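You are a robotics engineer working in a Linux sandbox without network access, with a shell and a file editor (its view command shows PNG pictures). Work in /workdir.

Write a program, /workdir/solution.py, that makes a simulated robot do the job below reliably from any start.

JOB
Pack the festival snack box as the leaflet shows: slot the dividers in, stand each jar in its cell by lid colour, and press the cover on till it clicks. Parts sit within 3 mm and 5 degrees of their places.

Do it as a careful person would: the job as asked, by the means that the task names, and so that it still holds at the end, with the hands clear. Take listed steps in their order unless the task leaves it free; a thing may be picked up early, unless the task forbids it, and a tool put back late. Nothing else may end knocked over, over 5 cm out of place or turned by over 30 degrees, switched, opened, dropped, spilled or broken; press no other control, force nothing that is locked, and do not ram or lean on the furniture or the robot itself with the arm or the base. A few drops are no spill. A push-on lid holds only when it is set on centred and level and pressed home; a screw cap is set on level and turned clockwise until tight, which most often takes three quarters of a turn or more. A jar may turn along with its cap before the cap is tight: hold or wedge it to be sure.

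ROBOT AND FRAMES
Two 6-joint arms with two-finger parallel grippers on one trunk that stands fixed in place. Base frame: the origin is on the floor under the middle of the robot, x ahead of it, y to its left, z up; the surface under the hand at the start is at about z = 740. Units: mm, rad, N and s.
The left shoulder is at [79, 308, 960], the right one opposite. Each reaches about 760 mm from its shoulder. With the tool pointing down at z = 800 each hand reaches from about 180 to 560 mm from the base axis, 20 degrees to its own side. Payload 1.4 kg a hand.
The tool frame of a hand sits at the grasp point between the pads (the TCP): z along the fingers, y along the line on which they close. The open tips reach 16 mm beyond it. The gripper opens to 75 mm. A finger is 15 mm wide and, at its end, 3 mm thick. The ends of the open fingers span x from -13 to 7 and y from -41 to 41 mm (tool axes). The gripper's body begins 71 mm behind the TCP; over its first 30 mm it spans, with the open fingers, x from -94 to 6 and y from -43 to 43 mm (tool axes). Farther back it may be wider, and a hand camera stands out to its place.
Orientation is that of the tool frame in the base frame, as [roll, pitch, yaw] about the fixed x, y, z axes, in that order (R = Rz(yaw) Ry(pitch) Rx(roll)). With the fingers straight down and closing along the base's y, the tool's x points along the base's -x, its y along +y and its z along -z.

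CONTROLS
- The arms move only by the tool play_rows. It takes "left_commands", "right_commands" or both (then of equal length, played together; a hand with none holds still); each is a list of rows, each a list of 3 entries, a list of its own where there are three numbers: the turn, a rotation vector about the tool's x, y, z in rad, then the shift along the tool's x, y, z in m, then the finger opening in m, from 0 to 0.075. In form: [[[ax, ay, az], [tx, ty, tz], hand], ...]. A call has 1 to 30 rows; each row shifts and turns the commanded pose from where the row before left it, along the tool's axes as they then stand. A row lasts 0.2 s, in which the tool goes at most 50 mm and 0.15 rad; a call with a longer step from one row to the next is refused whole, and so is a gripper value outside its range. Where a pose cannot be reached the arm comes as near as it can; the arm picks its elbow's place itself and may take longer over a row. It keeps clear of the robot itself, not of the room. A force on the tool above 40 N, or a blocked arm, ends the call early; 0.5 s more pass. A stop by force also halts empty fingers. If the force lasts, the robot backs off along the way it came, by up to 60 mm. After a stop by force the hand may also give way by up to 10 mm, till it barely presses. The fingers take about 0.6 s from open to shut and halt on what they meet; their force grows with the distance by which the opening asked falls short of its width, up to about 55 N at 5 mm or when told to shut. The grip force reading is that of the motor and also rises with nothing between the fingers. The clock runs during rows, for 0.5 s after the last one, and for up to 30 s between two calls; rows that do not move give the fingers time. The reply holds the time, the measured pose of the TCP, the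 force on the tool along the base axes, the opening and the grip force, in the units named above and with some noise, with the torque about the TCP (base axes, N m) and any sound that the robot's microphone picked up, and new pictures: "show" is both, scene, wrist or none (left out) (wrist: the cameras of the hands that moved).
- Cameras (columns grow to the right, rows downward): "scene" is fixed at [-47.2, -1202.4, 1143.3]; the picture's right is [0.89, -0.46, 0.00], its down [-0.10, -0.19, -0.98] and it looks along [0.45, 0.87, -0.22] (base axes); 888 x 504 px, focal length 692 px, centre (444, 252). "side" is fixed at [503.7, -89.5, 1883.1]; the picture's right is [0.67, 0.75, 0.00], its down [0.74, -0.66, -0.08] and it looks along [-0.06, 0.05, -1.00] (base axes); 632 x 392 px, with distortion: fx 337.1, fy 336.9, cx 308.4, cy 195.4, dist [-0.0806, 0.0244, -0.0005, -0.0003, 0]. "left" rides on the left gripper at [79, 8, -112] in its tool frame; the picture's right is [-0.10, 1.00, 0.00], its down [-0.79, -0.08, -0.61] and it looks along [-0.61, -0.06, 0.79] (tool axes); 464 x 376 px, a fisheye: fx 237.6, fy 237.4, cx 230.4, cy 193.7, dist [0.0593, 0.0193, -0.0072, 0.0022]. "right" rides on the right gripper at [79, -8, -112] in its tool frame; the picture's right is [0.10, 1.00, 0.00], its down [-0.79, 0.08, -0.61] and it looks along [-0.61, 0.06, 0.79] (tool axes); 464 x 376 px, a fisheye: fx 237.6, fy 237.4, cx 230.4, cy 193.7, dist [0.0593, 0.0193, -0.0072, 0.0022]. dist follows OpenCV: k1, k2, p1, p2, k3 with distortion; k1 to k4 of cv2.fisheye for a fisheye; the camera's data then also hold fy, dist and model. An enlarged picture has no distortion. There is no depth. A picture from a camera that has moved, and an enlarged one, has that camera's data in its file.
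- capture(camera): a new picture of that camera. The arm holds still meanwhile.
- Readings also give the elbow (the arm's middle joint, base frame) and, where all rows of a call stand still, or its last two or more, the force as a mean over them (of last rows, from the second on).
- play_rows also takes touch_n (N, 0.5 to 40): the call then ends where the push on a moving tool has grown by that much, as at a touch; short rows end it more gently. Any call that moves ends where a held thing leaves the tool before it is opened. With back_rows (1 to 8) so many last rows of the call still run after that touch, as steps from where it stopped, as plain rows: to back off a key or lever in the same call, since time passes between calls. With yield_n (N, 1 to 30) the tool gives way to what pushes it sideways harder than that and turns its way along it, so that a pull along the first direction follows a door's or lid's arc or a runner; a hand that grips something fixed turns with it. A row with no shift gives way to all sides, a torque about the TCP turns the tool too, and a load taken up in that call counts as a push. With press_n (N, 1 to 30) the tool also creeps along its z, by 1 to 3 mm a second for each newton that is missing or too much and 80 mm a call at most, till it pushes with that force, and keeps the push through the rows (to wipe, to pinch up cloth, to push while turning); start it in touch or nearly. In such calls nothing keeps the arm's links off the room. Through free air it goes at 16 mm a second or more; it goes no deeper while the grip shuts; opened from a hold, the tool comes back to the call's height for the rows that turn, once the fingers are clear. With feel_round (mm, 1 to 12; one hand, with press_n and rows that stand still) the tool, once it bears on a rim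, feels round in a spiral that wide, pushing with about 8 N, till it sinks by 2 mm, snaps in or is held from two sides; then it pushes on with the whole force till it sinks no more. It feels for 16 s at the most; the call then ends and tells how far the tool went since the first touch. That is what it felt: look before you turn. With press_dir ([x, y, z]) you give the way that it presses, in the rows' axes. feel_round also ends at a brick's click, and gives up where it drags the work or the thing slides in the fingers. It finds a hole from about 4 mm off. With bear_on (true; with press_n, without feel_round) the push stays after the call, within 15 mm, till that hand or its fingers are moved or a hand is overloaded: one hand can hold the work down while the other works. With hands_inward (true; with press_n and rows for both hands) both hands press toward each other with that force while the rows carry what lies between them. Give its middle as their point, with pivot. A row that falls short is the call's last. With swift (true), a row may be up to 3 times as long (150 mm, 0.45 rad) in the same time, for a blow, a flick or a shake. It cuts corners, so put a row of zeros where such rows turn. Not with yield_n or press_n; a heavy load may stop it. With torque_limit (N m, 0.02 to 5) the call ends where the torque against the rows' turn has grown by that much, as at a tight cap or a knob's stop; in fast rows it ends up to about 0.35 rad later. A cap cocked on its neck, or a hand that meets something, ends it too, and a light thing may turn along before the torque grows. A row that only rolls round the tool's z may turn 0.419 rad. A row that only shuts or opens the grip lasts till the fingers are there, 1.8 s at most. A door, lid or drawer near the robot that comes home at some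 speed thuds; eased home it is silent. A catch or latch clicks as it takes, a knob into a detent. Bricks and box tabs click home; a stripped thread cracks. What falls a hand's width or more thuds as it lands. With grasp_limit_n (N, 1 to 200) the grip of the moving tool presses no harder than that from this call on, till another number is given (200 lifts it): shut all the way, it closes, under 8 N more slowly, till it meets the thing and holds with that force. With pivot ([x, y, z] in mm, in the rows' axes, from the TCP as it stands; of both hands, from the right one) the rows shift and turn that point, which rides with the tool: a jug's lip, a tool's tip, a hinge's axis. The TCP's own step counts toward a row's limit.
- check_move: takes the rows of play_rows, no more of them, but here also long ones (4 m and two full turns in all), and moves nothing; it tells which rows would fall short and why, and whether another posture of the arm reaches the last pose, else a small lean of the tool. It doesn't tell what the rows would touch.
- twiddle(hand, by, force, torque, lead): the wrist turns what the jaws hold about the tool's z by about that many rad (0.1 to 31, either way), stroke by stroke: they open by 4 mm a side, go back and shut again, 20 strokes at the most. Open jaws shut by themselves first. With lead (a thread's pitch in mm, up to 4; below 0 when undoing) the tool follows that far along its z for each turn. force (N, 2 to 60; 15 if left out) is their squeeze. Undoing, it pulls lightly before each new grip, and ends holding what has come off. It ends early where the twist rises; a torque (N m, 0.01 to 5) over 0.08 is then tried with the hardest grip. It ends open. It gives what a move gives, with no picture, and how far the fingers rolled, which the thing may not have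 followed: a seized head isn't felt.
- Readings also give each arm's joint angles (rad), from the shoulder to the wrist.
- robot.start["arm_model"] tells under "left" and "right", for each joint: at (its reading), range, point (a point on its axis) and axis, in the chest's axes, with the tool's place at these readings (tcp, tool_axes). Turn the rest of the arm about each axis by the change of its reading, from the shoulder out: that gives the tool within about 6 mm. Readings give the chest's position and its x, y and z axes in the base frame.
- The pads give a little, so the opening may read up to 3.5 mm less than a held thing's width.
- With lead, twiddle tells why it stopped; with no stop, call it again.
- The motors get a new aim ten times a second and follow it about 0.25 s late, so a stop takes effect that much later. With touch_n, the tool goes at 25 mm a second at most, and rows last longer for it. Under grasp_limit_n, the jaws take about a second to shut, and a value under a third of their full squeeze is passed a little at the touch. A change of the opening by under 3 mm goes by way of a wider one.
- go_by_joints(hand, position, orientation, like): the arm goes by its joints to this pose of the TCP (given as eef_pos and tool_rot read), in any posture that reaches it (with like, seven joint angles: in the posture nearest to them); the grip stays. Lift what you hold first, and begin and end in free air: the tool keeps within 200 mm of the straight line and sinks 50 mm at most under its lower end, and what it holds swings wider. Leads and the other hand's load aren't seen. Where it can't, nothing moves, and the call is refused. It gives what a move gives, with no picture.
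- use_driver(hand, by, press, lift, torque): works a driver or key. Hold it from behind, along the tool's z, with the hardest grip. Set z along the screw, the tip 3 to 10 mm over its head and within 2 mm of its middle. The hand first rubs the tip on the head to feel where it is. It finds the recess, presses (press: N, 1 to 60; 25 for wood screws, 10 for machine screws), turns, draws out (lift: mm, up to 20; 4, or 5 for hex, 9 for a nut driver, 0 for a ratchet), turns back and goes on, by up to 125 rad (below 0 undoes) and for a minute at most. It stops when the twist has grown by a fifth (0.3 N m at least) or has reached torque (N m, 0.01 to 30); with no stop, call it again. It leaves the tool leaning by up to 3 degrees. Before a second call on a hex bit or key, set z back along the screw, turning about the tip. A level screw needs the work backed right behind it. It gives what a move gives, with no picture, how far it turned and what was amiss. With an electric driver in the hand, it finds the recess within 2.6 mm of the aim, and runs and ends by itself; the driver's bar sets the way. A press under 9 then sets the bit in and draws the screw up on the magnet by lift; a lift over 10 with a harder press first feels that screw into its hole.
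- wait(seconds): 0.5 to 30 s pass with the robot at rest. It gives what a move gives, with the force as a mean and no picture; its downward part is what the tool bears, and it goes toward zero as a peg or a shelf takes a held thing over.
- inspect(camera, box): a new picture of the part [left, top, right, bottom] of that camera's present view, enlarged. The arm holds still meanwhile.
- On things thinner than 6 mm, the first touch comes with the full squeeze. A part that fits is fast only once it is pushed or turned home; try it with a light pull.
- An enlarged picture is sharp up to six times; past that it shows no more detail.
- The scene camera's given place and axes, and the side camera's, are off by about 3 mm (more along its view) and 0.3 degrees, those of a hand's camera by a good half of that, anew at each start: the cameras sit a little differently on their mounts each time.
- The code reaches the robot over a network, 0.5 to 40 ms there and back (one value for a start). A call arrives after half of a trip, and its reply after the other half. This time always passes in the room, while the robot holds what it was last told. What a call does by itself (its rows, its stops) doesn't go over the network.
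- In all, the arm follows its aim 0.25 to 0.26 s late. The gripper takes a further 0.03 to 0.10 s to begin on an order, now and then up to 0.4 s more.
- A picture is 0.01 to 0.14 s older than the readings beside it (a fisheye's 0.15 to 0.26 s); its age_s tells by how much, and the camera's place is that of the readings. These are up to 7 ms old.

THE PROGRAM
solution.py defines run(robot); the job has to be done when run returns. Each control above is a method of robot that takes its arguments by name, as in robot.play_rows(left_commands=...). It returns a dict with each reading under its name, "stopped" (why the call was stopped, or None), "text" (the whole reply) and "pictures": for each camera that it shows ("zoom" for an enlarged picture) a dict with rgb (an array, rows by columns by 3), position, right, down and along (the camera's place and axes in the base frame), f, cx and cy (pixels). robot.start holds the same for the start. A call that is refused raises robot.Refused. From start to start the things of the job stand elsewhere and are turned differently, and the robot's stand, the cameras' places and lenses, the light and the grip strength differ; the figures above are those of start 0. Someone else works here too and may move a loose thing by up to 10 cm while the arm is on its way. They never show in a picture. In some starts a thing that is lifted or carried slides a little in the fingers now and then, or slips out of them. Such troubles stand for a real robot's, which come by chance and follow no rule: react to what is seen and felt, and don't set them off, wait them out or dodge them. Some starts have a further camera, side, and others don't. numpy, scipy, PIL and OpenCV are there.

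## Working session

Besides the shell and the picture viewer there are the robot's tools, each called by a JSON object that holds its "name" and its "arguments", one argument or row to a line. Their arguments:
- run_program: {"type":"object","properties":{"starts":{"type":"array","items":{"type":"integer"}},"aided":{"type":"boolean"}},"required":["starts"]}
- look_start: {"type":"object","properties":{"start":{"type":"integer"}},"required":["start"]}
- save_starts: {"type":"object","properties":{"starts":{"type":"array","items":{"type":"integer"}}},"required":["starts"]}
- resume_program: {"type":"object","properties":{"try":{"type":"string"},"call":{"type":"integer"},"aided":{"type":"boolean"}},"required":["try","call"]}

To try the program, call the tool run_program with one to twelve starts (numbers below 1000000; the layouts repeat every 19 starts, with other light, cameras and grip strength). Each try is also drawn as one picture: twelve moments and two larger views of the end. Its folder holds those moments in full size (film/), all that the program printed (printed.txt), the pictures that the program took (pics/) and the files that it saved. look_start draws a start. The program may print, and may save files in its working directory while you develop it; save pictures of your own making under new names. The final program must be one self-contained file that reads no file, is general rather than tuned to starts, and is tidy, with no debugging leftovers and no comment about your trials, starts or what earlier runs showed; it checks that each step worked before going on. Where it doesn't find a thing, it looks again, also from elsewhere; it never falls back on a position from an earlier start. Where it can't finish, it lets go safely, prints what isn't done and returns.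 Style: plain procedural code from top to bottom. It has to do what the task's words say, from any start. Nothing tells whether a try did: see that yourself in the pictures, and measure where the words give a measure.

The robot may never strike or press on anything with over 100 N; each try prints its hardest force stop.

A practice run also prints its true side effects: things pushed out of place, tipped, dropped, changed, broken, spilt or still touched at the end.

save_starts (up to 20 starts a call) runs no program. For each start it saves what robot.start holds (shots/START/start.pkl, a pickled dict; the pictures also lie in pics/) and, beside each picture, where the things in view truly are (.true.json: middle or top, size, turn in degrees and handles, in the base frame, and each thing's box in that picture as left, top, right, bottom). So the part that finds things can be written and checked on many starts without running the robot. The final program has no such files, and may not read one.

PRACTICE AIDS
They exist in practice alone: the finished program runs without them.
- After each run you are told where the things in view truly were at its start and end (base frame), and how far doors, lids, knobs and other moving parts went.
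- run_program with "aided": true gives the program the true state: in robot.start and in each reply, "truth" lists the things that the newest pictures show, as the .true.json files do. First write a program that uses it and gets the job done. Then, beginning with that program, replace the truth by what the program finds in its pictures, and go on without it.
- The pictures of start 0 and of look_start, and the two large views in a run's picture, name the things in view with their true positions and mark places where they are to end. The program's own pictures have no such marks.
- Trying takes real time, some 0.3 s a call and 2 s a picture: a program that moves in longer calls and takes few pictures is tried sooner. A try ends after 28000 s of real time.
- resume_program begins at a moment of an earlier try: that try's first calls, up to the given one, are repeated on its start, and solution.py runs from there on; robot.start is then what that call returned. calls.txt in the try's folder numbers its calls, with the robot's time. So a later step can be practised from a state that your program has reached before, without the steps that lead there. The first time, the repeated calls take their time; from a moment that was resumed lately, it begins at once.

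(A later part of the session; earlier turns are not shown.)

```bash
cd /workdir && cat src/p6* src/p7*
```

```text
# ---------------------------------------------------------------- finding the parts

VIEWS = ((0, 0), (0.7, 0.3), (-0.7, 0.3))      # turn and tilt of the hand
ROUND_THE_BOX = [(x, y, 0) for x, y in ((-90, -230), (-90, -370), (70, -350), (70, -210), (-160, 1), (-140, 270), (0, 270),
                                        (0, 0), (-60, 430), (0, -500))]
GRID = 2.0
GRID_X, GRID_Y = np.arange(150, 870, GRID), np.arange(-700, 800, GRID)
# Seen from above, each kind is a patch: its height, its half sizes, and the step in which its turn is tried.
PATCH = dict(box=(15, 84, 113, 0.1), cover=(2, 92, 122, 0.035), long=(28, 115, 1.5, 0.025), short=(16, 86, 5, 0.06),
             **{'flat long': (14, 109, 7, 0.04), 'flat short': (14, 84, 11, 0.06)}, **dict.fromkeys(COLOURS, (49, 21, 21, np.pi)))

# What it takes to believe in a part: the uncertainty of its patch, the share and count of marks on edges, the distance.
PROOF = dict(dict.fromkeys(COLOURS, ([3, 3, 0, 0, 0, 0], 0.8, 24, 450)),
             box=([15, 15, 0, 0, 0, 0.08], 0.5, 150, 800), cover=([4, 4, 0, 0, 0, 0.03], 0.55, 150, 480),
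             long=([2, 2, 0, 0, 0, 0.02], 0.6, 65, 450), short=([6, 4, 0, 0, 0, 0.04], 0.6, 60, 450))
FALLEN_PROOF = dict(dict.fromkeys(COLOURS, (0.68, 30)), cover=(0.5, 400), long=(0.64, 120), short=(0.62, 100))


def evidence(pic, kind):
    """How much each pixel looks like a part of this kind."""
    rgb = cv2.GaussianBlur(pic['rgb'], (0, 0), 0.8)
    tints = tint(rgb)
    if kind == 'flat long':
        uneven = cv2.morphologyEx(np.log(rgb.min(2) + 8), cv2.MORPH_GRADIENT, np.ones((5, 5)))
        return (1 - np.tanh(np.maximum(uneven - 0.03, 0) / 0.1)) * likeness(tints, PAINT_NUMBER['bright'])
    if kind in ('long', 'cover'):
        level = np.log(rgb.min(2) + 8) if kind == 'long' else np.ascontiguousarray(tints[..., 1])
        ridge = np.tanh(cv2.morphologyEx(level, cv2.MORPH_TOPHAT, np.ones((11, 11))) / 0.2)
        return ridge * likeness(tints, PAINT_NUMBER['bright' if kind == 'long' else 'gold'])
    paint = PAINT_NUMBER[kind if kind in COLOURS else 'gold' if kind == 'box' else 'orange']
    return likeness(tints, paint) * np.clip(tints @ USUAL[paint] / (USUAL[paint] @ USUAL[paint]) / 0.6, 0, 1)


def stencil(kind, yaw):
    """Weights that reward evidence on the kind's patch and punish it just around."""
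    _, half_x, half_y, _ = PATCH[kind]
    size = int(np.hypot(half_x, half_y) / GRID) + 6
    x, y = np.mgrid[-size:size + 1, -size:size + 1] * GRID
    beyond = np.maximum(np.abs(x * np.cos(yaw) + y * np.sin(yaw)) - half_x, np.abs(y * np.cos(yaw) - x * np.sin(yaw)) - half_y)
    if kind in COLOURS:
        beyond = np.hypot(x, y) - half_x
    if kind == 'cover':
        beyond = np.abs(beyond) - 2.5
    on, around = beyond < 0.5, (beyond > 4) & (beyond < 10)
    return (on / on.sum() - 0.8 * around / around.sum()).astype(np.float32)


def candidates(pics, kind, height):
    """Where the pictures may show this kind's patch at this height: the match and the patch's pose, the best first."""
    _, half_x, half_y, step = PATCH[kind]
    ground = np.stack(np.meshgrid(GRID_X, GRID_Y, [BOARD + height], indexing='ij'), -1)[:, :, 0]
    pixels = [(pic, project(pic, apply(inv(pic['eye']), ground))) for pic in pics]
    chart = np.mean([sample(evidence(pic, kind).astype(np.float32), uv) * in_picture(pic, uv) for pic, uv in pixels], 0)
    best, best_yaw = np.full(chart.shape, -1.0), np.zeros(chart.shape)
    for yaw in np.arange(-np.pi / 2, np.pi / 2, step):
        match = cv2.filter2D(chart, -1, stencil(kind, yaw), borderType=cv2.BORDER_CONSTANT)
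        best_yaw[match > best] = yaw
        best = np.maximum(best, match)
    found = []
    while best.max() > 0.2 / len(pics) and len(found) < 8:
        at = np.unravel_index(best.argmax(), best.shape)
        found.append((best[at], shift(*ground[at], best_yaw[at])))
        near = np.abs(apply(inv(found[-1][1]), ground))
        best[(near[..., 0] < 1.5 * half_x) & (near[..., 1] < half_y + 12)] = -1
    return found


def by_notches(pic, T):
    """Shifts a long divider onto the three notches in its top edge. None if they are not there."""
    x, y = np.arange(-135, 136), np.arange(-7, 7.5, 0.5)
    strip = np.stack(np.meshgrid(x, y, [DIVIDER_HEIGHT]), -1)[:, :, 0]
    uv = project(pic, apply(inv(pic['eye']) @ T, strip))
    level = cv2.blur(np.log(sample(pic['rgb'], uv).min(2) + 8), (3, 3))
    depth = cv2.dilate(np.minimum(np.roll(level, 7, 1), np.roll(level, -7, 1)) - level, np.ones((7, 1)))
    weakest = np.min([np.roll(depth, k * int(PITCH), 1) for k in (-1, 0, 1)], 0) * (np.abs(x) < 25)
    row, column = np.unravel_index(cv2.blur(weakest, (1, 7)).argmax(), weakest.shape)
    return T @ shift(x[column], y[row]) if weakest[row, column] > 0.08 and in_picture(pic, uv).all() else None


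def over_box(w, point):
    return np.all(np.abs(apply(inv(pose(w, 'box')), point)[:2]) < BOX[:2])


def overlaps(w, kind, T):
    """Whether a part at T would stand in a known one."""
    shares = np.arange(0, 0.95 if kind in HALF_LENGTH else 0.65, 0.1)
    core = apply(T, np.vstack([FEET[kind] * share + [0, 0, 10] for share in shares]))
    return any(clearance(core, [BLOCK[other]['planes'] @ inv(pose(w, name))]) < 5 for name, other in w['kind'].items())


def missing(w, kind=None):
    return [name for name in w['wanted'] if name not in w['kind'] and kind in (None, w['wanted'][name])]


def discover(w, pic):
    """Looks in a picture for missing parts that stand on the board. It takes more views to find a lost divider or cover."""
    for kind, (sigma, share, count, farthest) in PROOF.items():
        names = [name for name in missing(w, kind) if kind in COLOURS or name not in w['lost_at']]
        for _, patch in candidates([pic], kind, PATCH[kind][0]) if names else ():
            T = laid_down(w, kind, patch)
            T = by_notches(pic, T) if kind == 'long' else T
            if T is None or not names or overlaps(w, kind, T) or length((T - pic['eye'])[:3, 3]) > farthest:
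                continue
            set_state(w, names[0], T, sigma)
            w['kind'][names[0]], w['doubts'][names[0]] = kind, 0
            if measure(w, pic, names[0], share, count):
                names.pop(0)
            else:
                del w['kind'][names[0]]


def in_area(w, point, margin):
    return np.all(w['area'] @ [*point[:2], 1] < margin)


def fallen_guesses(w, pics, kind, fellows):
    """Poses in which a part of this kind may lie, each with its uncertainty."""
    if kind in COLOURS:
        turns = [shift(yaw=yaw) @ rolled(roll) for roll in (0.7, np.pi / 2) for yaw in np.arange(0, 6.2, 1 / roll)]
        ways, sigma = {kind: [np.eye(4)] + turns}, [5, 5, 5, 0.17, 0.17, 0.17]
    elif kind == 'cover':
        ways, sigma = {kind: [np.eye(4)]}, [4, 4, 5, 0.06, 0.06, 0.03]
    else:
        rolls = {kind: (0, -0.5, 0.5), 'flat ' + kind: (-1.7, -1.2, 1.2, 1.7)}
        ways, sigma = {patch: map(rolled, angles) for patch, angles in rolls.items()}, [7, 3, 4, 0.15, 0.08, 0.03]
    taken = [BLOCK[kind]['planes'] @ inv(T) for T in fellows]
    for patch, turns in ways.items():
        heights, kept = range(19 if patch in ('long', *COLOURS) else 1, 90, 9), []
        spots = [spot for height in heights for spot in candidates(pics, patch, height) if in_area(w, spot[1][:3, 3], 25)]
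        for _, T in sorted(spots, key=lambda spot: -spot[0]):
            if all(length((inv(T) @ other)[:3, 3] / [PATCH[patch][1] + 10, PATCH[patch][2] + 10, 30]) > 1 for other in kept):
                kept.append(T)
        for T, turn in itertools.product([T for T in kept if clearance(T[None, :3, 3], taken) > 4][:4], turns):
            own = turn @ shift(z=-PATCH[patch][0])
            yield T @ own, adjoint(inv(own)) * sigma


def body_texture(pic, T):
    """How uneven the picture is where the snacks of a jar at T would be."""
    uv = project(pic, apply(inv(pic['eye']) @ T, corners((-8, 0, 8), (-8, 0, 8), range(8, 24, 2))))
    return np.std(np.log(sample(pic['rgb'], uv[None]).sum(2) + 24))


def lowest(kind, T):
    return apply(T, BLOCK[kind]['points'])[:, 2].min()


def laid_down(w, kind, T):
    """The pose with the part's lowest face laid on the board or on the floor of the box."""
    block = BLOCK[kind]
    normals, middle = block['planes'][:, :3] @ T[:3, :3].T, apply(T, block['middle'])
    T = frame(Rotation.align_vectors([0, 0, -1], normals[normals[:, 2].argmin()])[0].as_matrix(), middle) @ shift(*-middle) @ T
    return shift(z=BOARD + FLOOR * ('box' in w['kind'] and over_box(w, middle)) - lowest(kind, T)) @ T


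def face_colour(pic, kind, T):
    """The share of a divider's face at T that has the divider's colour."""
    face = corners(np.linspace(-0.9, 0.9, 20) * HALF_LENGTH[kind], (0,), (7, 17, 23))
    rgb = sample(pic['rgb'], project(pic, apply(inv(pic['eye']) @ T, face))[None])
    return likeness(tint(rgb), SHAPES[kind][1]['paint']).mean()


def discover_fallen(w, pics, name):
    """Looks in several views of one spot for a part in any attitude and at any height. Its known fellows are masked."""
    kind, best = w['wanted'][name], (0, None)
    fellows = [pose(w, other) for other in w['kind'] if w['kind'][other] == kind]
    mask = [dict(swollen(BLOCK[kind], 2), paint=PAINT_NUMBER['hand'])]
    scenes = [(pic, pic['scene'] + [(inv(pic['eye']) @ T, mask) for T in fellows]) for pic in pics]
    w['tried'] = []  # DEV
    for T, spread in fallen_guesses(w, pics, kind, fellows):
        for scale in (1, 0.4):
            found = fit([(pic, inv(pic['eye']) @ T, scene) for pic, scene in scenes], shape_of(kind, T), scale * spread)
            T, share, count = T @ twist(scale * spread @ found['z']), share_of(found, kind, True), found['good'].sum()
            if share < 0.3:
                break
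        if kind in HALF_LENGTH:
            share = min(share, max(face_colour(pic, kind, T) for pic in pics) ** 2 / 0.8)
        merit = share * count ** 0.2
        if kind in COLOURS:
            merit *= 1 + 0.3 * np.tanh(np.median([body_texture(pic, T) for pic in pics]) / 0.1)
        w['tried'].append((merit, share, count, T, [pic.pop('dbg', None) for pic in pics], found))  # DEV
        if np.all(np.array([merit, share, count]) > [best[0], *FALLEN_PROOF[kind]]) and lowest(kind, T) > BOARD - 5:
            best = merit, T
    if best[0]:
        laid = laid_down(w, kind, best[1])
        if max(misfit(laid, best[1], BLOCK[kind]['points'])) < 4.5:
            set_resting(w, name, laid, [2, 2, 0, 0, 0, 0.02])
        else:
            set_resting(w, name, best[1], [2, 2, 2, 0.05, 0.02, 0.02])
        w['kind'][name], w['doubts'][name] = kind, 0


def nearer_hand(point):
    return min(HANDS, key=lambda hand: length(point - SHOULDER[hand]))


def search(w, points, kind=None, distance=330.0, views=VIEWS[:1]):
    """Looks at these points until no part of this kind is missing."""
    for (turn, tilt), point in itertools.product(views, points):
        if missing(w, kind):
            view(w, nearer_hand(point), point, distance, turn, tilt)
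    return not missing(w, kind)


def find_box(w):
    """Finds the box and calibrates both arms on it. From then on its place counts as exact, and all else is told from it."""
    w['wanted'] = {'box': 'box'}
    if not search(w, [np.array([x, y, BOARD]) for x in (520, 380, 640) for y in (80, -120, 280, -320)], 'box', 450, VIEWS):
        return False
    for hand in HANDS:
        for distance, turn, tilt in ((330, 0, 0.1), (230, 0.7 * SIDE[hand], 0), (230, -0.6 * SIDE[hand], 0)):
            view(w, hand, pose(w, 'box')[:3, 3], distance, turn, tilt)
    H = locate(w, 'box')[1]
    correct(w, H, np.linalg.cholesky(H @ w['P'] @ H.T + 1e-10 * np.eye(6)), np.zeros(6), 1e6 * np.eye(6))
    return True


def find_parts(w, kind):
    """Looks from three sides for the missing parts of a kind: where they were lost from sight, then all round the box."""
    points = [w['lost_at'][name] for name in missing(w, kind) if name in w['lost_at']]
    clues = points or [pose(w, name)[:3, 3] for name in w['kind'] if w['kind'][name] == kind] or [pose(w, 'box')[:3, 3]]
    for point in points + sorted(apply(pose(w, 'box'), ROUND_THE_BOX), key=lambda point: length(point - clues, 1).min()):
        pics = [pic for way in VIEWS if missing(w, kind) and (pic := view(w, nearer_hand(point), point, 290, *way))]
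        for name in missing(w, kind) if len(pics) > 1 else ():
            discover_fallen(w, pics, name)


def note_fixtures(w):
    """Notes the cleats round the box, the racks in which the dividers stand, and the area that the kit takes up."""
    blocks = [('box', piece) for piece in SHAPES['box'] if piece['paint'] == PAINT_NUMBER['hand']]
    blocks += [(name, solid(corners((-6, 6), (-7.5, 7.5), (0, 6)) + [share * HALF_LENGTH[kind], 0, 0], 'board', False))
               for name, kind in w['kind'].items() if kind in HALF_LENGTH for share in (-0.4, 0.4)]
    w['fixtures'] += [piece['planes'] @ inv(pose(w, name)) for name, piece in blocks]
    w['area'] = ConvexHull(np.vstack([apply(pose(w, name), FEET[kind])[:, :2] for name, kind in w['kind'].items()])).equations


# ---------------------------------------------------------------- reading the leaflet

def panel_outlines(w, pic):
    """The corners of each dark four-sided patch behind the box: top left, top right, bottom right, bottom left."""
    camera = inv(pose(w, 'box')) @ pic['eye']
    whiteness = cv2.GaussianBlur(pic['rgb'].min(2), (0, 0), 0.8)
    for level in np.geomspace(45, 200, 12):
        mask = cv2.morphologyEx((whiteness < level).astype(np.uint8), cv2.MORPH_OPEN, np.ones((3, 3)))
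        for contour in cv2.findContours(mask, cv2.RETR_LIST, cv2.CHAIN_APPROX_SIMPLE)[0]:
            hull = cv2.convexHull(contour)
            quad = cv2.approxPolyDP(hull, 0.025 * cv2.arcLength(hull, True), True)[:, 0].astype(np.float32)
            if len(quad) == 4 and cv2.contourArea(contour) > max(1200, 0.85 * cv2.contourArea(hull)):
                rays = np.c_[(quad - pic['centre']) / pic['f'], np.ones(4)] @ camera[:3, :3].T
                if np.all(rays[:, 0] > 0.05):
                    left, up = (rays[:, 1:] / rays[:, :1]).T
                    by_height = np.argsort(-up)
                    yield quad[sorted(by_height[:2], key=lambda i: -left[i]) + sorted(by_height[2:], key=lambda i: left[i])]


def read_panel(pic, quad):
    """The lid colours in the leaflet's view from above, far row first and from the left. None for any other patch."""
    frame_corners = np.float32([(1, 1), (1, -1), (-1, -1), (-1, 1)]) * np.float32(BOX[:2])
    warp = cv2.getPerspectiveTransform(frame_corners, quad)
    crossings = corners((PITCH / 2, -PITCH / 2), (PITCH, 0, -PITCH), (0,))[:, :2]
    patch = corners((-1, 0, 1), (-1, 0, 1), (0,))[:, :2]
    spots = np.vstack([CELLS[:, None] + 8 * patch, crossings[:, None] + 4 * patch, 1.15 * frame_corners[:, None] + patch])
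    tints = tint(sample(cv2.GaussianBlur(pic['rgb'], (0, 0), 0.8), cv2.perspectiveTransform(spots, warp)))
    hues = USUAL[[PAINT_NUMBER[colour] for colour in COLOURS]]
    votes = np.argmax((tints[:-4] - np.median(tints[-4:], (0, 1))) @ hues.T / length(hues, 1), 2)
    lids, between = votes[:len(CELLS)], votes[len(CELLS):]
    if np.all(lids == lids[:, :1]) and np.mean(between == COLOURS.index('yellow')) > 0.9 and len(set(lids[:, 0])) > 2:
        return [COLOURS[vote] for vote in lids[:, 0]]
    return None


def read_leaflet(w):
    """Looks along the leaflet behind the box until its view from above can be read."""
    for y, tilt, hand in itertools.product((0, 150, -150, 300), (0.45, 0.7), HANDS[::-1]):
        pic = view(w, hand, apply(pose(w, 'box'), [BOX[0] + 60, y, 40]), 300, 0.4 * SIDE[hand], tilt)
        for quad in panel_outlines(w, pic) if pic else ():
            colours = read_panel(pic, quad)
            if colours:
                return colours
    return None


# ---------------------------------------------------------------- choosing grasps

def grip(axes, point, closing, width, gap, cost):
    """A way to hold a part. closing marks the part's axes that the pads may close along; gap is the opening before."""
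    return dict(tool=frame(axes, point - axes @ PAD), closing=np.array(closing), width=width, gap=gap, cost=cost)


def divider_grips(on_top, across):
    """By the top edge at these places along it, or across the width if the divider lies flat."""
    grips = [grip(tool_axes(0, tilt), [x, 0, 20.5], [0, 1, 0], 3, 20, 2 * tilt ** 2 + (x / 60) ** 2 + (x > 0))
             for tilt in np.arange(0, 0.75, 0.1) for x in on_top]
    return grips + [grip(rot([np.pi / 2, 0, 0]) @ tool_axes(heading, tilt), [side * x, 0, DIVIDER_HEIGHT / 2], [0, 0, 1],
                         DIVIDER_HEIGHT, 41, 10 * tilt ** 2 + (x / 50) ** 2)
                    for heading in (0, np.pi) for tilt in (-0.3, 0, 0.3, 0.6) for x in across for side in (-1, 1)]


GRIPS = dict.fromkeys(COLOURS, [grip(tool_axes(0, tilt), [0, 0, 44.5], [1, 1, 0], 44, 53, 2 * tilt ** 2 + (tilt < 0))
                                for tilt in np.r_[-15, -12, -9:10, 12, 15, 18] / 10])
GRIPS.update(long=divider_grips((-20, -42, -74, 20), (20, 74, 92, 106)), short=divider_grips((0, -52), (12, 52, 66, 78)),
             cover=[grip(tool_axes(heading, tilt), [0, 0, 58], [1, 1, 0], 30, 55, 2 * tilt ** 2)
                    for heading in np.arange(12) * np.pi / 12 for tilt in np.arange(0, 0.75, 0.1)])


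def grasp_at(w, hand, tool, gap, things, may_sink):
    """The cost of a pose of the open hand. Fingertips that would sink into the board are lifted onto it."""
    cost = strain(w, hand, tool) if tool[2, 2] < -0.5 else np.inf
    if cost == np.inf:
        return dict(cost=cost)
    points = apply(tool, hand_points(w, hand, gap))
    sunk = max(BOARD - points[:, 2].min(), 0)
    asides = [aside * tool[:3, 1] + [0, 0, sunk] for aside in ((0, -3.5, 3.5) if may_sink > 0 else (0,))]
    rooms = [min(clearance(points + aside, things), 4 if length(aside[:2]) else 7) for aside in asides]
    room = max(rooms)
    if room < -1 or points[:, 2].min() < BOARD - may_sink:
        return dict(cost=np.inf)
    cost = max(cost, strain(w, hand, backed(tool, 38))) + (max(7 - room, 0) / 3) ** 2 + 5 * tool[2, 1] ** 2
    return dict(cost=cost, tool=shift(*asides[np.argmax(rooms)]) @ tool, gap=gap, on_board=sunk > 0)


def lean_cost(lean):
    return min(50 * abs(lean), 8 + 5 * abs(lean))


def grasps(w, name, T, leans=()):
    """For each hand and grip, the easiest grasp of the part at T. By its top edge a divider may be held leaning."""
    kind, things, found = w['kind'][name], obstacles(w, name), {}
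    if not over_box(w, T[:3, 3]):
        things.append(BLOCK['box']['planes'] @ inv(pose(w, 'box')))
    turns = [shift(yaw=turn) for turn in np.linspace(0, 2 * np.pi, 24 if kind in COLOURS else 2, endpoint=False)]
    for hand, (number, way) in itertools.product(HANDS, enumerate(GRIPS[kind])):
        best = dict(cost=np.inf)
        for lean in [0] + [side * lean for lean in leans for side in (-1, 1) if way['width'] < 10]:
            cost = way['cost'] + lean_cost(lean)
            gap, leaning = way['gap'] + 65 * max(abs(lean) - 0.15, 0), T @ rolled(lean)
            for turn in turns if cost < best['cost'] else ():
                grasp = grasp_at(w, hand, leaning @ turn @ way['tool'], gap, things, 14 if way['closing'][2] else -3)
                if cost + grasp['cost'] < best['cost']:
                    found[hand, number] = best = dict(grasp, cost=cost + grasp['cost'], lean=abs(lean))
    return found


def free_spots(w, name):
    """Spots on the board among the parts' first places with room for a jar, those between the arms first."""
    box = pose(w, 'box')
    things = obstacles(w, name) + [BLOCK['box']['planes'] @ inv(box)]
    points = apply(box, corners(range(-200, 100, 20), range(-400, 400, 20), (0,)))
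    spots = []
    for point in sorted(points, key=lambda point: max(length(point - SHOULDER[hand]) for hand in HANDS)):
        if (in_area(w, point, -JAR[0]) and clearance(point[None], things) > 2 * JAR[0]
                and all(length(point - spot) > 70 for spot in spots)):
            spots.append(point)
    return [shift(*spot) for spot in spots[:12]]


def ledges(w, name):
    """Poses of a divider that lies flat across a near corner of the box or the cover, its top edge outward."""
    found = []
    for support, kind in w['kind'].items():
        if kind in ('box', 'cover'):
            T, top = pose(w, support), BLOCK[kind]['points'][:, 2].max()
            for corner, (skew, along) in itertools.product(FEET[kind], ((0, 0), (-0.35, 0), (0.35, 0), (-0.35, -20), (0.35, 20))):
                outward = np.arctan2(*np.sign(corner[1::-1])) + skew
                ledge = T @ shift(*corner[:2], top + 1.5, outward + np.pi / 2) @ shift(along, 40) @ rolled(np.pi / 2)
                above = apply(ledge, corners(np.linspace(-1.1, 1.1, 25) * HALF_LENGTH[w['kind'][name]], (0,), (-10, 14, 38)))
                if apply(T, corner)[0] < T[0, 3] and clearance(above, obstacles(w, name)) > 0:
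                    found.append(ledge)
    return found


def stopovers(w, name):
    """Where a part can be left to be gripped anew: the places for the last stop, and those for a stop before that."""
    if w['kind'][name] in HALF_LENGTH:
        yield from [ledges(w, name)] * 2
    elif w['kind'][name] in COLOURS:
        spots = free_spots(w, name)
        yield spots
        yield spots + [T @ shift(z=JAR[0], yaw=turn) @ rolled(np.pi / 2) @ shift(z=-JAR[1] / 2)
                       for T in spots[::2] for turn in np.arange(4) * np.pi / 2]


def best_transfer(w, name, source, puts):
    """The easiest way to take the part at source with a hand and a grip that can also put it down."""
    takes = grasps(w, name, source, (0.2, 0.4, 0.6, 0.75) if source[2, 2] < 0.99 else ())
    plans = [dict(cost=take['cost'] + puts[hand, number]['cost'], name=name, hand=hand, grip=GRIPS[w['kind'][name]][number],
                  take=take, put=puts[hand, number]) for (hand, number), take in takes.items() if (hand, number) in puts]
    return min(plans, key=lambda plan: plan['cost'], default=None)


def plan_transfer(w, names, place):
    """The next transfer on the way of one of these parts to a place in the box: straight there, else to a stopover."""
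    def puts_at(name, T, onward=0.0):
        found = grasps(w, name, T, () if onward else np.arange(1, 6) * 0.03)
        return {key: dict(put, cost=put['cost'] + onward, place=inv(pose(w, 'box')) @ T, last=not onward)
                for key, put in found.items()}

    puts = {name: puts_at(name, pose(w, 'box') @ place) for name in names}
    plans = [plan for name in names if (plan := best_transfer(w, name, pose(w, name), puts[name]))]
    if plans:
        return min(plans, key=lambda plan: plan['cost'])
    for name in names:
        for stops in stopovers(w, name):
            ways = [way for T in stops if (onward := best_transfer(w, name, T, puts[name]))
                    for way in puts_at(name, T, onward['cost']).items()]
            puts[name] = dict(sorted(ways, key=lambda way: -way[1]['cost']))
            if plan := best_transfer(w, name, pose(w, name), puts[name]):
                return plan
    return None


def plan_slide(w, names, place):
    """A push that brings a fallen divider out of a nook in which the fingers cannot get round it."""
    for distance, name, turn in itertools.product((45, 65, 100, 140), names, (0, np.pi)):
        T, end, things = pose(w, name) @ shift(yaw=turn), HALF_LENGTH[w['kind'][name]], obstacles(w, name)
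        lane = apply(T, corners(end + np.arange(4, distance + 8, 2), (0,), (5, 14, 23)))
        middle = frame(tool_axes(yaw_of(T)), [*apply(T, [0, 0, 12])[:2], BOARD + 12])
        first, last = middle @ shift(end + 20), middle @ shift(end + 3 - distance)
        hands = [hand for hand in HANDS if all(grasp_at(w, hand, tool, 0, things, 14)['cost'] < 9 for tool in (first, last))]
        if hands and clearance(lane, things) > 0 and in_area(w, lane[-1], 25):
            if plan_transfer(dict(w, value={**w['value'], name: T @ shift(distance - 5)}), [name], place):
                return dict(name=name, hand=hands[0], first=first, last=last, way=distance * T[:2, 0])
    return None
```

```bash
cd /workdir && cat src/p8*; cat my/x10.py; cat my/dev.py; cat my/rec.py
```

```text
# ---------------------------------------------------------------- taking and putting

def attach(w, name, hand):
    """From now on the part rides with the tool; the pads have centred it and set it straight between them."""
    arm, kind = w['arm'][hand], w['kind'][name]
    T, H = relate(w, hand, name)
    held = np.where(arm['grip']['closing'], apply(arm['grip']['tool'], PAD), apply(inv(T), PAD))
    swing = Rotation.align_vectors([0, 1, 0], T[:3, :3] @ (T[1, :3] * arm['grip']['closing']))[0]
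    R = swing.as_matrix() @ T[:3, :3]
    T = frame(R, apply(T, held) * [1, 0, 1] - R @ held)
    A = adjoint(inv(T) @ shift(*PAD))
    turn = 0.012 if kind in HALF_LENGTH else 0.02
    sigma = np.hypot([0.7, 0.3, 0.7, turn, turn, turn], swing.magnitude() * np.array([5, 0, 6, 0, 0.15, 0]))
    set_state(w, name, T, sigma, hand, A @ np.diag([1, 0, 1, 0, 1, 0]) @ np.linalg.inv(A) @ H)
    arm.update(holds=name, weight=WEIGHT[kind])


def take(w, plan):
    """Picks a part up. False if things are not where the grasp was planned for, or the part is not in the fingers."""
    name, hand, grasp = plan['name'], plan['hand'], plan['take']
    arm, known = w['arm'][hand], {other: pose(w, other) for other in w['kind']}
    on_part, pads = inv(known[name]) @ grasp['tool'], PAD + corners((-20, 20), (0,), (0,))
    park(w, OTHER[hand])
    arm.update(gap=75.0, grip=plan['grip'])
    travel(w, hand, backed(grasp['tool'], 55))
    if name not in look(w, hand)['seen'] or any(has_moved(w, other, T) for other, T in known.items()):
        return False
    arm['gap'] = grasp['gap']
    move(w, hand, pose(w, name) @ on_part)
    settle(w, hand, pose(w, name) @ on_part, pads, 2.0)
    if name not in look(w, hand)['missed'] and not has_moved(w, name, known[name]):
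        settle(w, hand, pose(w, name) @ on_part, pads, 2.0)
        if grasp['on_board']:
            push(w, hand, [3, 6, 8])
        set_gap(w, hand, 0.0)
        if max(arm['grip']['width'] - 5, 0.9) < arm['width'] < arm['grip']['width'] + 3:
            attach(w, name, hand)
            return True
        set_gap(w, hand, grasp['gap'])
    move(w, hand, backed(pose(w, hand), 55))
    return False


def has_moved(w, name, T):
    return name not in w['kind'] or length((pose(w, name) - T)[:3, 3]) > 12


def let_go(w, hand, place, sigma):
    """Opens the fingers and rises; the part is then expected at this place. sigma is along the part, across it and up."""
    arm = w['arm'][hand]
    set_resting(w, arm['holds'], pose(w, 'box') @ place, sigma)
    arm.update(holds=None, weight=0.0)
    set_gap(w, hand, arm['grip']['gap'])
    move(w, hand, backed(pose(w, hand), 55))


def turned_for(w, hand, place, tool):
    """The place for the held part, turned by the part's symmetry so that the tool gets the planned heading."""
    name = w['arm'][hand]['holds']
    turn = yaw_of(inv(pose(w, 'box') @ place) @ tool @ w['value'][name])
    return place @ shift(yaw=turn if w['kind'][name] in COLOURS else np.pi * np.round(turn / np.pi))


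def tool_for(w, hand, place, height=0.0):
    return shift(z=height) @ pose(w, 'box') @ place @ inv(w['value'][w['arm'][hand]['holds']])


def look_with_both(w, hand, name, watched):
    """Whether the hand's own camera or that of the watching hand finds the part."""
    seen = look(w, hand)['seen']
    if watched and name in w['kind']:
        seen |= look(w, OTHER[hand], pose(w, name)[:3, 3], 85)['seen']
    return name in seen and name in w['kind']


def line_up(w, hand, place, height, within, watched=False):
    """Holds the part at this height above its place, until the pictures show it there."""
    name = w['arm'][hand]['holds']
    feet = FEET[w['kind'][name]]
    for _ in range(4):
        look_with_both(w, hand, name, watched)
        sideways, up = misfit(place_of(w, name), shift(z=height) @ place, feet)
        if sideways < within + 0.4 and up < 4:
            return True
        settle(w, hand, tool_for(w, hand, place, height), apply(w['value'][name], feet), within)
    return False


def push(w, hand, forces):
    """Bears lightly down through the pads, a row for each force. Each joint is led by its share."""
    q = w['arm'][hand]['q']
    return play(w, hand, [q - force * jacobian(hand, q, PAD)[2] / STIFFNESS for force in forces])


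def ease_in(w, hand, goal):
    """Lowers the held part lightly onto its opening; a fading wiggle then finds the way in."""
    path = leg(w, hand, pose(w, hand), goal, 5)
    follow(w, hand, path + path[-1:] * 16, np.r_[np.zeros(len(path)), np.linspace(5, 1.5, 16)])


def off_by(w, name, place):
    """How far a part is beside or above its place: a jar by the ends of its axis, other parts by their worst corner."""
    T = inv(place) @ place_of(w, name)
    points = corners((0,), (0,), (0, JAR[1])) if w['kind'][name] in COLOURS else FEET[w['kind'][name]]
    miss = apply(T @ shift(yaw=np.pi * np.round(yaw_of(T) / np.pi)), points) - points
    return max(length(miss[:, :2], 1).max(), miss[:, 2].max()) if T[2, 2] > 0.99 else np.inf


def is_in_place(w, hand, name, place, within, watched=False):
    """Whether the pictures show the part in its place. In doubt the hand also looks from other sides."""
    seen = look_with_both(w, hand, name, watched)
    for turn in (0.6, -0.6):
        if name in w['kind'] and not (seen and off_by(w, name, place) < within):
            pic = view(w, hand, apply(pose(w, name), [0, 0, 30]), 220, turn)
            seen = seen or pic and name in pic['seen']
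    return seen and name in w['kind'] and off_by(w, name, place) < within


def set_down(w, hand, place, within):
    name = w['arm'][hand]['holds']
    travel(w, hand, tool_for(w, hand, place, 45))
    line_up(w, hand, place, 45, 4.0)
    move(w, hand, tool_for(w, hand, place, 3.5), 8)
    line_up(w, hand, place, 3.5, within)
    let_go(w, hand, shift(*(place_of(w, name) - place)[:2, 3]) @ place, [2, 2, 0, 0, 0, 0.02])


def put_jar(w, plan, place):
    set_down(w, plan['hand'], place, 0.9)
    return is_in_place(w, plan['hand'], plan['name'], place, 2.0)


def easiest_lean(w, hand, place):
    return min(np.arange(-5, 6) * 0.03, key=lambda lean: lean_cost(lean) + strain(w, hand, tool_for(w, hand, place @ rolled(lean), 42)))


def put_divider(w, plan, place):
    """Slots a divider in. Where the hand can only hold it leaning, it is let go halfway in and slides home."""
    name, hand = plan['name'], plan['hand']
    travel(w, hand, tool_for(w, hand, place @ rolled(easiest_lean(w, hand, place)), 44))
    watched = watch(w, hand, apply(pose(w, 'box') @ place, [0, 0, 30]))
    for attempt in range(7):
        lean = easiest_lean(w, hand, place)
        held = place @ rolled(lean)
        loosen(w, name, 0.6 * np.array(SLIDE))
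        if line_up(w, hand, held, 42, 1.2 + 0.2 * attempt, watched):
            ease_in(w, hand, tool_for(w, hand, held, 18))
            sideways, height = misfit(place_of(w, name), held, FEET[w['kind'][name]])
            if sideways < 4.5 and height < 24:
                break
            move(w, hand, tool_for(w, hand, held, 42), 8)
    else:
        return False
    if not lean:
        move(w, hand, tool_for(w, hand, place, -2), 5, wiggle=1.5)
        push(w, hand, [2, 4, 6, 6, 3, 0])
    let_go(w, hand, place, [0.4, 0.3, 3 if lean else 1, 0.01, 0.01, 0.002])
    return is_in_place(w, hand, name, place, 2.0, watched)


def press(w, hand, force, **options):
    down = -forward(hand, w['arm'][hand]['q'])[2, :3]
    rows = {hand + '_commands': [[[0, 0, 0], [0, 0, 0], 0.0]] * 15}
    note_reply(w, hand, w['robot'].play_rows(**rows, press_n=force, press_dir=down.tolist(), **options))


def press_home(w, hand):
    """Presses on the held cover, harder and harder until it clicks, and eases off again."""
    for force in (10, 17, 22, 27):
        if force < 20 or 'snap' not in w['heard']:
            press(w, hand, force, bear_on=True)
    press(w, hand, 2)
    reset_commands(w)
    return 'snap' in w['heard']


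def put_cover(w, plan, place):
    """Hooks the cover over one corner of the box, draws it against the walls, lays it level and presses it home."""
    name, hand = plan['name'], plan['hand']
    corner = np.array([-1, -SIDE[hand], 0])
    slope = corner * 3.0 / COVER
    tipped = shift(z=BOX[2]) @ frame(rot([-slope[1], slope[0], 0]), 0) @ shift(yaw=yaw_of(place))
    travel(w, hand, tool_for(w, hand, tipped, 40))
    watched = watch(w, hand, apply(pose(w, 'box'), [0, 0, 40]))
    loosen(w, name, [2, 0, 2, 0.02, 0.03, 0.02])
    line_up(w, hand, tipped, 40, 3.0, watched)
    for _ in range(5):
        line_up(w, hand, shift(*2 * corner) @ tipped, 12, 1.2, watched)
        w['heard'] = ''
        move(w, hand, tool_for(w, hand, shift(*2 * corner) @ tipped, -2), 3)
        move(w, hand, tool_for(w, hand, shift(*-5 * corner) @ tipped, -4), 1.5, wiggle=2.0)
        ease_in(w, hand, tool_for(w, hand, shift(*-2 * corner) @ place, -5))
        look_with_both(w, hand, name, watched)
        if (off_by(w, name, place) < 7.5 or 'snap' in w['heard']) and press_home(w, hand):
            let_go(w, hand, place, [0.7, 0.7, 1.5, 0.01, 0.01, 0.005])
            return is_in_place(w, hand, name, place, 3.0, watched)
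        move(w, hand, tool_for(w, hand, tipped, 12), 8)
        loosen(w, name, [2, 0, 2, 0.02, 0.03, 0.02])
    return False


def transfer(w, plan):
    """Takes a part and puts it where the plan says. True once it is in its last place."""
    name, hand = plan['name'], plan['hand']
    kind, source = w['kind'][name], place_of(w, name)
    if not take(w, plan):
        w['fumbled'].append(name)
        if name in w['kind']:
            loosen(w, name, own_sigma(source, [2, 2, 0, 0, 0, 0.01]))
            if w['fumbled'].count(name) % 2 == 0:
                forget(w, name)
        return False
    place = turned_for(w, hand, plan['put']['place'], plan['put']['tool'])
    if not plan['put']['last']:
        set_down(w, hand, place, 2.5)
        return False
    done = (put_jar if kind in COLOURS else put_cover if kind == 'cover' else put_divider)(w, plan, place)
    if w['arm'][hand]['holds']:
        set_down(w, hand, source, 1.0)
    return done


def slide(w, plan):
    """Pushes a fallen divider along by its end, with the shut fingers on the board."""
    hand, first, last = plan['hand'], plan['first'], plan['last']
    park(w, OTHER[hand])
    w['arm'][hand]['gap'] = 2.0
    travel(w, hand, backed(first, 55))
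    move(w, hand, first, 8)
    move(w, hand, last, 5)
    move(w, hand, backed(last @ shift(8), 55))
    forget(w, plan['name'], plan['way'])


# ---------------------------------------------------------------- the job

def pack(w, step):
    """Brings a part to its place in the box, and tries again until the pictures show it there."""
    for _ in range(12):
        find_parts(w, step['kind'])
        loose = [name for name, kind in w['kind'].items() if kind == step['kind'] and name not in w['packed']]
        on_box = [name for name in loose if over_box(w, pose(w, name)[:3, 3])]
        plan = plan_transfer(w, on_box or loose, step['place'])
        if plan is None:
            plan = plan_slide(w, loose, step['place']) if step['kind'] in HALF_LENGTH else None
            if plan is None:
                return False
            slide(w, plan)
            continue
        try:
            if transfer(w, plan):
                w['packed'][plan['name']] = step
                return True
        except Slipped:
            continue
    return False


def undone(w, steps):
    return [step for step in steps if not any(step is done for done in w['packed'].values())]


def check_jars(w):
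    """Measures the packed jars afresh. One that has been nudged out of place no longer counts as packed."""
    jars = [name for name, step in w['packed'].items() if step['kind'] in COLOURS]
    for name in jars:
        loosen(w, name, [2, 2, 0, 0, 0, 0])
    seen = set()
    for turn, y in itertools.product((0, 0.6, -0.6), (-PITCH, PITCH)):
        if not turn or any(name not in seen or off_by(w, name, w['packed'][name]['place']) > 2.5 for name in jars):
            point = apply(pose(w, 'box'), [0, y, JAR[1]])
            pic = view(w, nearer_hand(point), point, 230, turn)
            seen |= pic['seen'] if pic else set()
    for name in jars:
        if name not in seen or off_by(w, name, w['packed'][name]['place']) > 2.5:
            del w['packed'][name]


def steps_of(colours):
    """The leaflet's steps in their order, each with its place in the box."""
    steps = [(f'{which} long divider', 'long', shift(x, 0, FLOOR, np.pi / 2))
             for which, x in (('far', PITCH / 2), ('near', -PITCH / 2))]
    steps += [(f'{which} short divider', 'short', shift(0, y, FLOOR))
              for which, y in (('right', -PITCH), ('middle', 0), ('left', PITCH))]
    steps += [(f'{colour} jar in cell {number + 1}', colour, shift(*CELLS[number], FLOOR))
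              for number, colour in enumerate(colours)]
    steps += [('cover', 'cover', shift(z=COVER_SEAT))]
    return [dict(words=words, kind=kind, place=place) for words, kind, place in steps]


def pack_box(w):
    """Does the job as far as it can, and gives what is not done."""
    if not find_box(w):
        return ['everything, as the box was not found']
    colours = read_leaflet(w)
    if colours is None:
        return ['everything, as the leaflet could not be read']
    steps = steps_of(colours)
    w['wanted'].update({f"{step['kind']} {number}": step['kind'] for number, step in enumerate(steps)})
    search(w, apply(pose(w, 'box'), ROUND_THE_BOX))
    for kind in dict.fromkeys(step['kind'] for step in steps):
        find_parts(w, kind)
    note_fixtures(w)
    for _ in range(3):
        if not all(pack(w, step) for step in undone(w, steps[:-1])):
            break
        check_jars(w)
        if not undone(w, steps[:-1]):
            pack(w, steps[-1])
            break
    return [step['words'] for step in undone(w, steps)]


def run(robot):
    w = new_world(robot)
    not_done = pack_box(w)
    for hand in HANDS:
        park(w, hand)
    print('Not done: ' + '; '.join(not_done) + '.' if not_done else 'The box is packed and its cover has clicked.')
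# injected drops in the real flow: _PLAN maps the step number to the share of the way at which the part is let fall
_pack0,_travel0=pack,travel
def pack(w,step):
    i=_T['step']=_T.get('step',-1)+1
    if i>_LAST: raise SystemExit('dev stop')
    if 'plan' not in _T: _T['plan']=_PLANS[int(abs(w['robot'].start['left_eef_pos'][0]*10))%len(_PLANS)];_tr('DROP PLAN',_T['plan'])
    _T['frac']=_T['plan'].get(i)
    return _pack0(w,step)
def travel(w,hand,goal):
    if w['arm'][hand]['holds'] and _T.get('frac') is not None: _drop_on_next_travel(w,hand,goal,_T.pop('frac'))
    return _travel0(w,hand,goal)


# ======== development only: tracing
import os,pickle,time,inspect as _insp,traceback
np.set_printoptions(precision=1,suppress=True,linewidth=250)
_T=dict(n=0,f=None,truth=None,t0=time.time(),reply={},clock=0)
def _tr(*a):
    if _T['f'] is None: _T['f']=open('trace.txt','w')
    print(_T['n'],*a,file=_T['f'],flush=True)
def _v(T): d=untwist(T);return f"{d[:3]}{np.degrees(d[3:])}"
class _Robot:
    def __init__(s,r): s.r=r;s.start=r.start;s.Refused=r.Refused
    def __getattr__(s,k):
        def f(**kw):
            _T['n']+=1
            if k=='play_rows' and _T.get('open_at') is not None:
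                rows=[v for x,v in kw.items() if x.endswith('_commands')][0];n=_T.pop('open_at')
                if n>=len(rows): _T['open_at']=n-len(rows)
                else:
                    n=min(n,24);z=[0,0,0];rows[n:]=[[a,t,_T['open_to']/1000] for a,t,g in (rows[n:]+[[z,z,0]]*3)[:3]]+[[z,z,0.0]]*3;_tr('DROPPING in row',n);_T['cut']=1
            try: r=getattr(s.r,k)(**kw)
            except s.Refused as e: _tr('REFUSED',k,e);raise
            if _T.pop('cut',None): r['stopped']='dev drop'
            _T['reply']=r;_T['clock']=r.get('clock',_T['clock'])
            if r.get('stopped'): _tr('STOP',r['stopped'])
            if r.get('heard'): _tr('HEARD',r['heard'])
            for l in r['text'].splitlines():
                if 'out of reach' in l: _tr('NOTE',l)
            return r
        return f
def _wrap(name,after=None,before=None):
    f=globals()[name]
    def g(*a,**k):
        b=before(*a,**k) if before else None
        r=f(*a,**k)
        if after: after(r,b,*a,**k)
        return r
    globals()[name]=g
def _snap(w): return pickle.dumps({k:v for k,v in w.items() if k!='robot'})
def _after_look(pic,b,w,hand,*a,**k):
    r=_T['reply'];shot={k:v for k,v in r['pictures']['zoom'].items() if k!='rgb'}
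    with open('snaps.pkl','ab') as f: pickle.dump(dict(n=_T['n'],w=b,hand=hand,shot=shot,truth=r.get('truth')),f)
    s=' '.join(f"{n.replace(' ','')}{'' if ok else '!'}:{f['share']:.2f}/{f['marks']}"+(f"/z{length(f['z']):.0f}" if length(f['z'])>3 else '') for n,ok,f,d in pic.get('fits',[]) if f['marks']>=10 and (not ok or length(f['z'])>3 or n in('box',_T.get('name'))))
    n=_T.get('name')
    if n in w['kind']:
        T=pose(w,n);k=w['kind'][n];c=apply(place_of(w,n),[0,0,26 if k in COLOURS else 14])
        s+=f" | at {c} tilt{np.degrees(T[2,:2])}"
        if _T.get('goal') is not None and length((T-_T['goal'])[:2,3])<20: s+=f" off{(place_of(w,n)-_T['place'])[:3,3]}"
        tr=[t for t in r.get('truth') or [] if 'centre' in t]
        if tr:
            t=min(tr,key=lambda t:length(t['centre']-_T['origin']-c))['centre']-_T['origin']
            if length(t-c)<20 and k!='cover': s+=f" E{c-t}"
        if w['parent'][n]: s+=f" pad{apply(inv(w['value'][n]),PAD)}"
    _tr('look',hand[0],s)
_wrap('look',_after_look,lambda w,*a,**k:_snap(w))
def _after_follow(r,b,w,hand,path,*a,**k):
    T=pose(w,hand);goal=_T['leg'];_tr('move',hand[0],len(path),goal[:3,3].round(),'err',(T-goal)[:3,3],np.degrees(rotvec(T[:3,:3]@goal[:3,:3].T)),'F',w['arm'][hand]['force'].round(),'w',w['arm'][hand]['width'])
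_wrap('follow',_after_follow)
_wrap('leg',lambda r,b,w,hand,start,goal,*a,**k:_T.update(leg=goal))
def _after_play(r,b,w,hand,aims):
    a=w['arm'][hand]
    with open('plays.pkl','ab') as f: pickle.dump(dict(n=_T['n'],hand=hand,q0=b,aims=np.array(aims),q=a['q'],lead=a['lead'],kind=w['kind'].get(a['holds']),weight=a['weight'],force=a['force'],ok=r,by=[f.function for f in _insp.stack(0)[2:9] if f.function!='g']),f)
_wrap('play',_after_play,lambda w,hand,aims:w['arm'][hand]['q'])
_wrap('forget',lambda r,b,w,name,*a:_tr('FORGET',name,w['lost_at'][name]))
_wrap('discover_fallen',lambda r,b,w,pics,name:_tr('FALLEN',name,name in w['kind'] and _v(place_of(w,name)),[(round(float(t[1]),2),int(t[2]),(inv(pose(w,'box'))@t[3])[:3,3].round().tolist()) for t in sorted(w.pop('tried'),key=lambda t:-t[0])[:2]],round(time.time()-b)),lambda *a:time.time())
_wrap('read_leaflet',lambda r,b,w:_tr('LEAFLET',r and ''.join(c[0] for c in r)))
_wrap('settle',lambda r,b,w,hand,goal,pts,within:_T['n']>b[0] and _tr('settle',hand[0],r,_T['n']-b[0],np.array(b[1]),np.array(misfit(pose(w,hand),goal,pts))),lambda w,hand,goal,pts,within:(_T['n'],misfit(pose(w,hand),goal,pts)))
_wrap('ease_in',lambda r,b,w,hand,goal:_tr('eased',np.array(misfit(pose(w,hand)@w['value'][w['arm'][hand]['holds']],goal@w['value'][w['arm'][hand]['holds']],FEET[w['kind'][w['arm'][hand]['holds']]])),'J3',round(np.degrees(w['arm'][hand]['q'][2]))))
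_wrap('push',lambda r,b,w,hand,forces,*a,**k:_tr('push',max(forces),'d',(pose(w,hand)-b[1])[:3,3],'F',w['arm'][hand]['force']),lambda w,hand,*a,**k:(w['arm'][hand]['q'],pose(w,hand)))
_wrap('set_gap',lambda r,b,w,hand,gap:_tr('gap',gap,w['arm'][hand]['width'],_T['reply'].get(hand+'_grasp_force'),'moved',(pose(w,hand)-b)[:3,3]),lambda w,hand,gap:pose(w,hand))
_wrap('discover',lambda r,b,w,pic,*a:len(b[0])<len(w['wanted']) and _tr('discover',[(n,pose(w,n)[:2,3].round().tolist()) for n in w['kind'] if n not in b[0]],'rejected',[(n,round(float(f['share']),2),f['count']) for n,ok,f,d in pic.get('fits',[])[b[1]:] if not ok and f['share']>.45],round(time.time()-b[2],1)),lambda w,pic,*a:(set(w['kind']),len(pic.get('fits',[])),time.time()))
def _after_transfer(r,b,w,plan):
    n=plan['name'];_tr('PUT',n,r,'off',n in w['kind'] and (round(off_by(w,n,plan['put']['place']),1),(place_of(w,n)-plan['put']['place'])[:3,3]))
    _T['fails']=_T.get('fails',0)+(not r and plan['put']['last'])
    if _T['fails']>_T.get('most',7): raise SystemExit('dev abort')
_wrap('transfer',_after_transfer)
_wrap('press',lambda r,b,w,hand,force,**k:_tr('press',force,'d',(pose(w,hand)-b)[:3,3],'F',w['arm'][hand]['force']),lambda w,hand,*a,**k:pose(w,hand))
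_wrap('plan_transfer',lambda r,b,w,names,place:(r is None or time.time()-b>4) and _tr('PLAN',names,r and r['cost'],round(time.time()-b,1)),lambda *a:time.time())
_wrap('check_jars',lambda r,b,w:_tr('CHECK',{n:(round(float(off_by(w,n,s['place'])),1) if n in w['kind'] else None,) +(() if n in w['packed'] else ('OUT',)) for n,s in b.items()}),lambda w:dict(w['packed']))
def _before_take(w,plan):
    name,hand,tool=plan['name'],plan['hand'],plan['take']['tool']
    _T['name']=name;_tr('== TAKE',name,hand,tool[:3,3].round(),'cost',round(plan['cost'],1),'lean',plan['take']['lean'],plan['put']['lean'],*([] if plan['put']['last'] else ['STOPOVER',_v(plan['put']['place'])]),'tilt',round(np.degrees(np.arcsin(-tool[2,0]))),'heading',round(np.degrees(np.arctan2(-tool[0,1],tool[1,1]))),'t',_T['clock'])
_wrap('take',lambda r,*a:r is True or _tr('TAKE ->',r),_before_take)
def _before_pack(w,step): kind,place=step['kind'],step['place'];_T['goal']=pose(w,'box')@place;_T['place']=place;_T['w']=w;_tr('==== PACK',kind,place[:2,3],'box',pose(w,'box')[:2,3],round(np.degrees(yaw_of(pose(w,'box'))),2))
_wrap('pack',lambda r,*a:r or _tr('PACK FAILED'),_before_pack)
_run=run
def run(robot):
    pickle.dump(robot.start,open('start.pkl','wb'))
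    tr=[t['centre'] for t in robot.start.get('truth') or [] if 'long' in str(t.get('name',t))]
    _T['origin']=np.array(min(tr))+[175,0,-14] if tr else np.zeros(3)
    try: _run(_Robot(robot))
    except Exception: _tr('CRASH',traceback.format_exc());print(traceback.format_exc()[-500:])
    finally: _tr('END real',round(time.time()-_T['t0']),'cpu',round(time.process_time()))
def _resume(robot,run,n):
    """the world as it was at the look with call number n (before that look was taken in)"""
    with open(f'/workdir/runs/{run}/snaps.pkl','rb') as f:
        while True:
            s=pickle.load(f)
            if s['n']==n: break
    w=pickle.loads(s['w']);w['robot']=robot;robot.start=pickle.load(open(f'/workdir/runs/{run}/start.pkl','rb'))
    pickle.dump(robot.start,open('start.pkl','wb'));_T['n']=n
    for k,v in new_world(robot).items(): w.setdefault(k,v)
    return w

def _drop_on_next_travel(w,hand,goal,frac):
    here=pose(w,hand);h=travel_height(w,hand,here,goal);a,b=raised(here,h),raised(goal,h)
    _T['open_at']=len(leg(w,hand,here,a,35))+int(frac*len(leg(w,hand,a,b,42,False)))-1;_T['open_to']=w['arm'][hand]['grip']['width']+7
import sys;_a=sys.argv[1:];__name__='x'
exec(open('/workdir/my/plantest.py').read())
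R=np.radians
CASES={'L':[(0,(-114,-4,1.5),-90,90),(0,(-114,-4,1.5),90,90),(0,(-153,5,7),-90,68),(0,(-153,5,7),90,68),(0,(-153,5,7),90,112),(1,(-177,-5,10.5),-77,90),(1,(-116,14,1.5),90,90),(1,(-155,0,10.5),90,90),(0,(-105,0,14),90,50),(0,(-105,0,14),-90,50),(0,(-60,0,34.5),80,90),(0,(-40,0,5.5),90,90),(1,(-171,0,23),90,0),(1,(-200,0,1.5),90,90)],
'S':[(2,(-165,279,10.5),-90,88),(2,(-63,199,38.5),40,90),(2,(-164,281,7),90,66),(2,(-164,281,7),-90,66),(3,(-106,232,13),-92,33),(3,(-106,232,13),92,33),(4,(-2,8,33.5),-23,90),(4,(-120,180,1.5),60,90)],
'J':[(5,(-55,-164,22),158,90),(6,(34,-375,22),132,90),(7,(-150,-50,22),20,90),(7,(-150,-50,22),110,90),(8,(-40,20,54),110,90),(8,(-40,20,54),0,90),(8,(-58,29,38),0,35),(8,(-58,29,38),90,35),(8,(-58,29,38),-90,35),(8,(-29,0,58),0,0)]}
for s in map(int,_a[1:]):
  for key in _a[0]:
    for i,c,yaw,roll in CASES[key]:
        w=true_world(s);t0=time.time();S=steps_of(COL)
        for st in S[:i+1]:
            names=sorted([n for n in w['kind'] if w['kind'][n]==st['kind'] and n not in w['packed']],key=lambda n:-pose(w,n)[0,3])
            if st is not S[i] and names: w['value'][names[0]]=pose(w,'box')@st['place'];w['packed'][names[0]]=st
        n=names[0];w['value'][n]=pose(w,'box')@shift(*c,R(yaw))@rolled(R(roll))@shift(z=-26 if key=='J' else -14)
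        o=''
        for s2 in S[i:]:
            if s2['kind']!=st['kind'] or n in w['packed']: continue
            names=[m for m in names if m not in w['packed']];on=[m for m in names if over_box(w,pose(w,m)[:3,3])]
            t,m=sim(w,on or names,s2['place'],True);o+=t if m in (n,None) else ' .'
            if m is None: break
            w['packed'][m]=s2
        print(s,st['kind'],c,yaw,roll,round(time.time()-t0),'s',o.replace('. ',' ').replace('  ',' '),flush=True)
```

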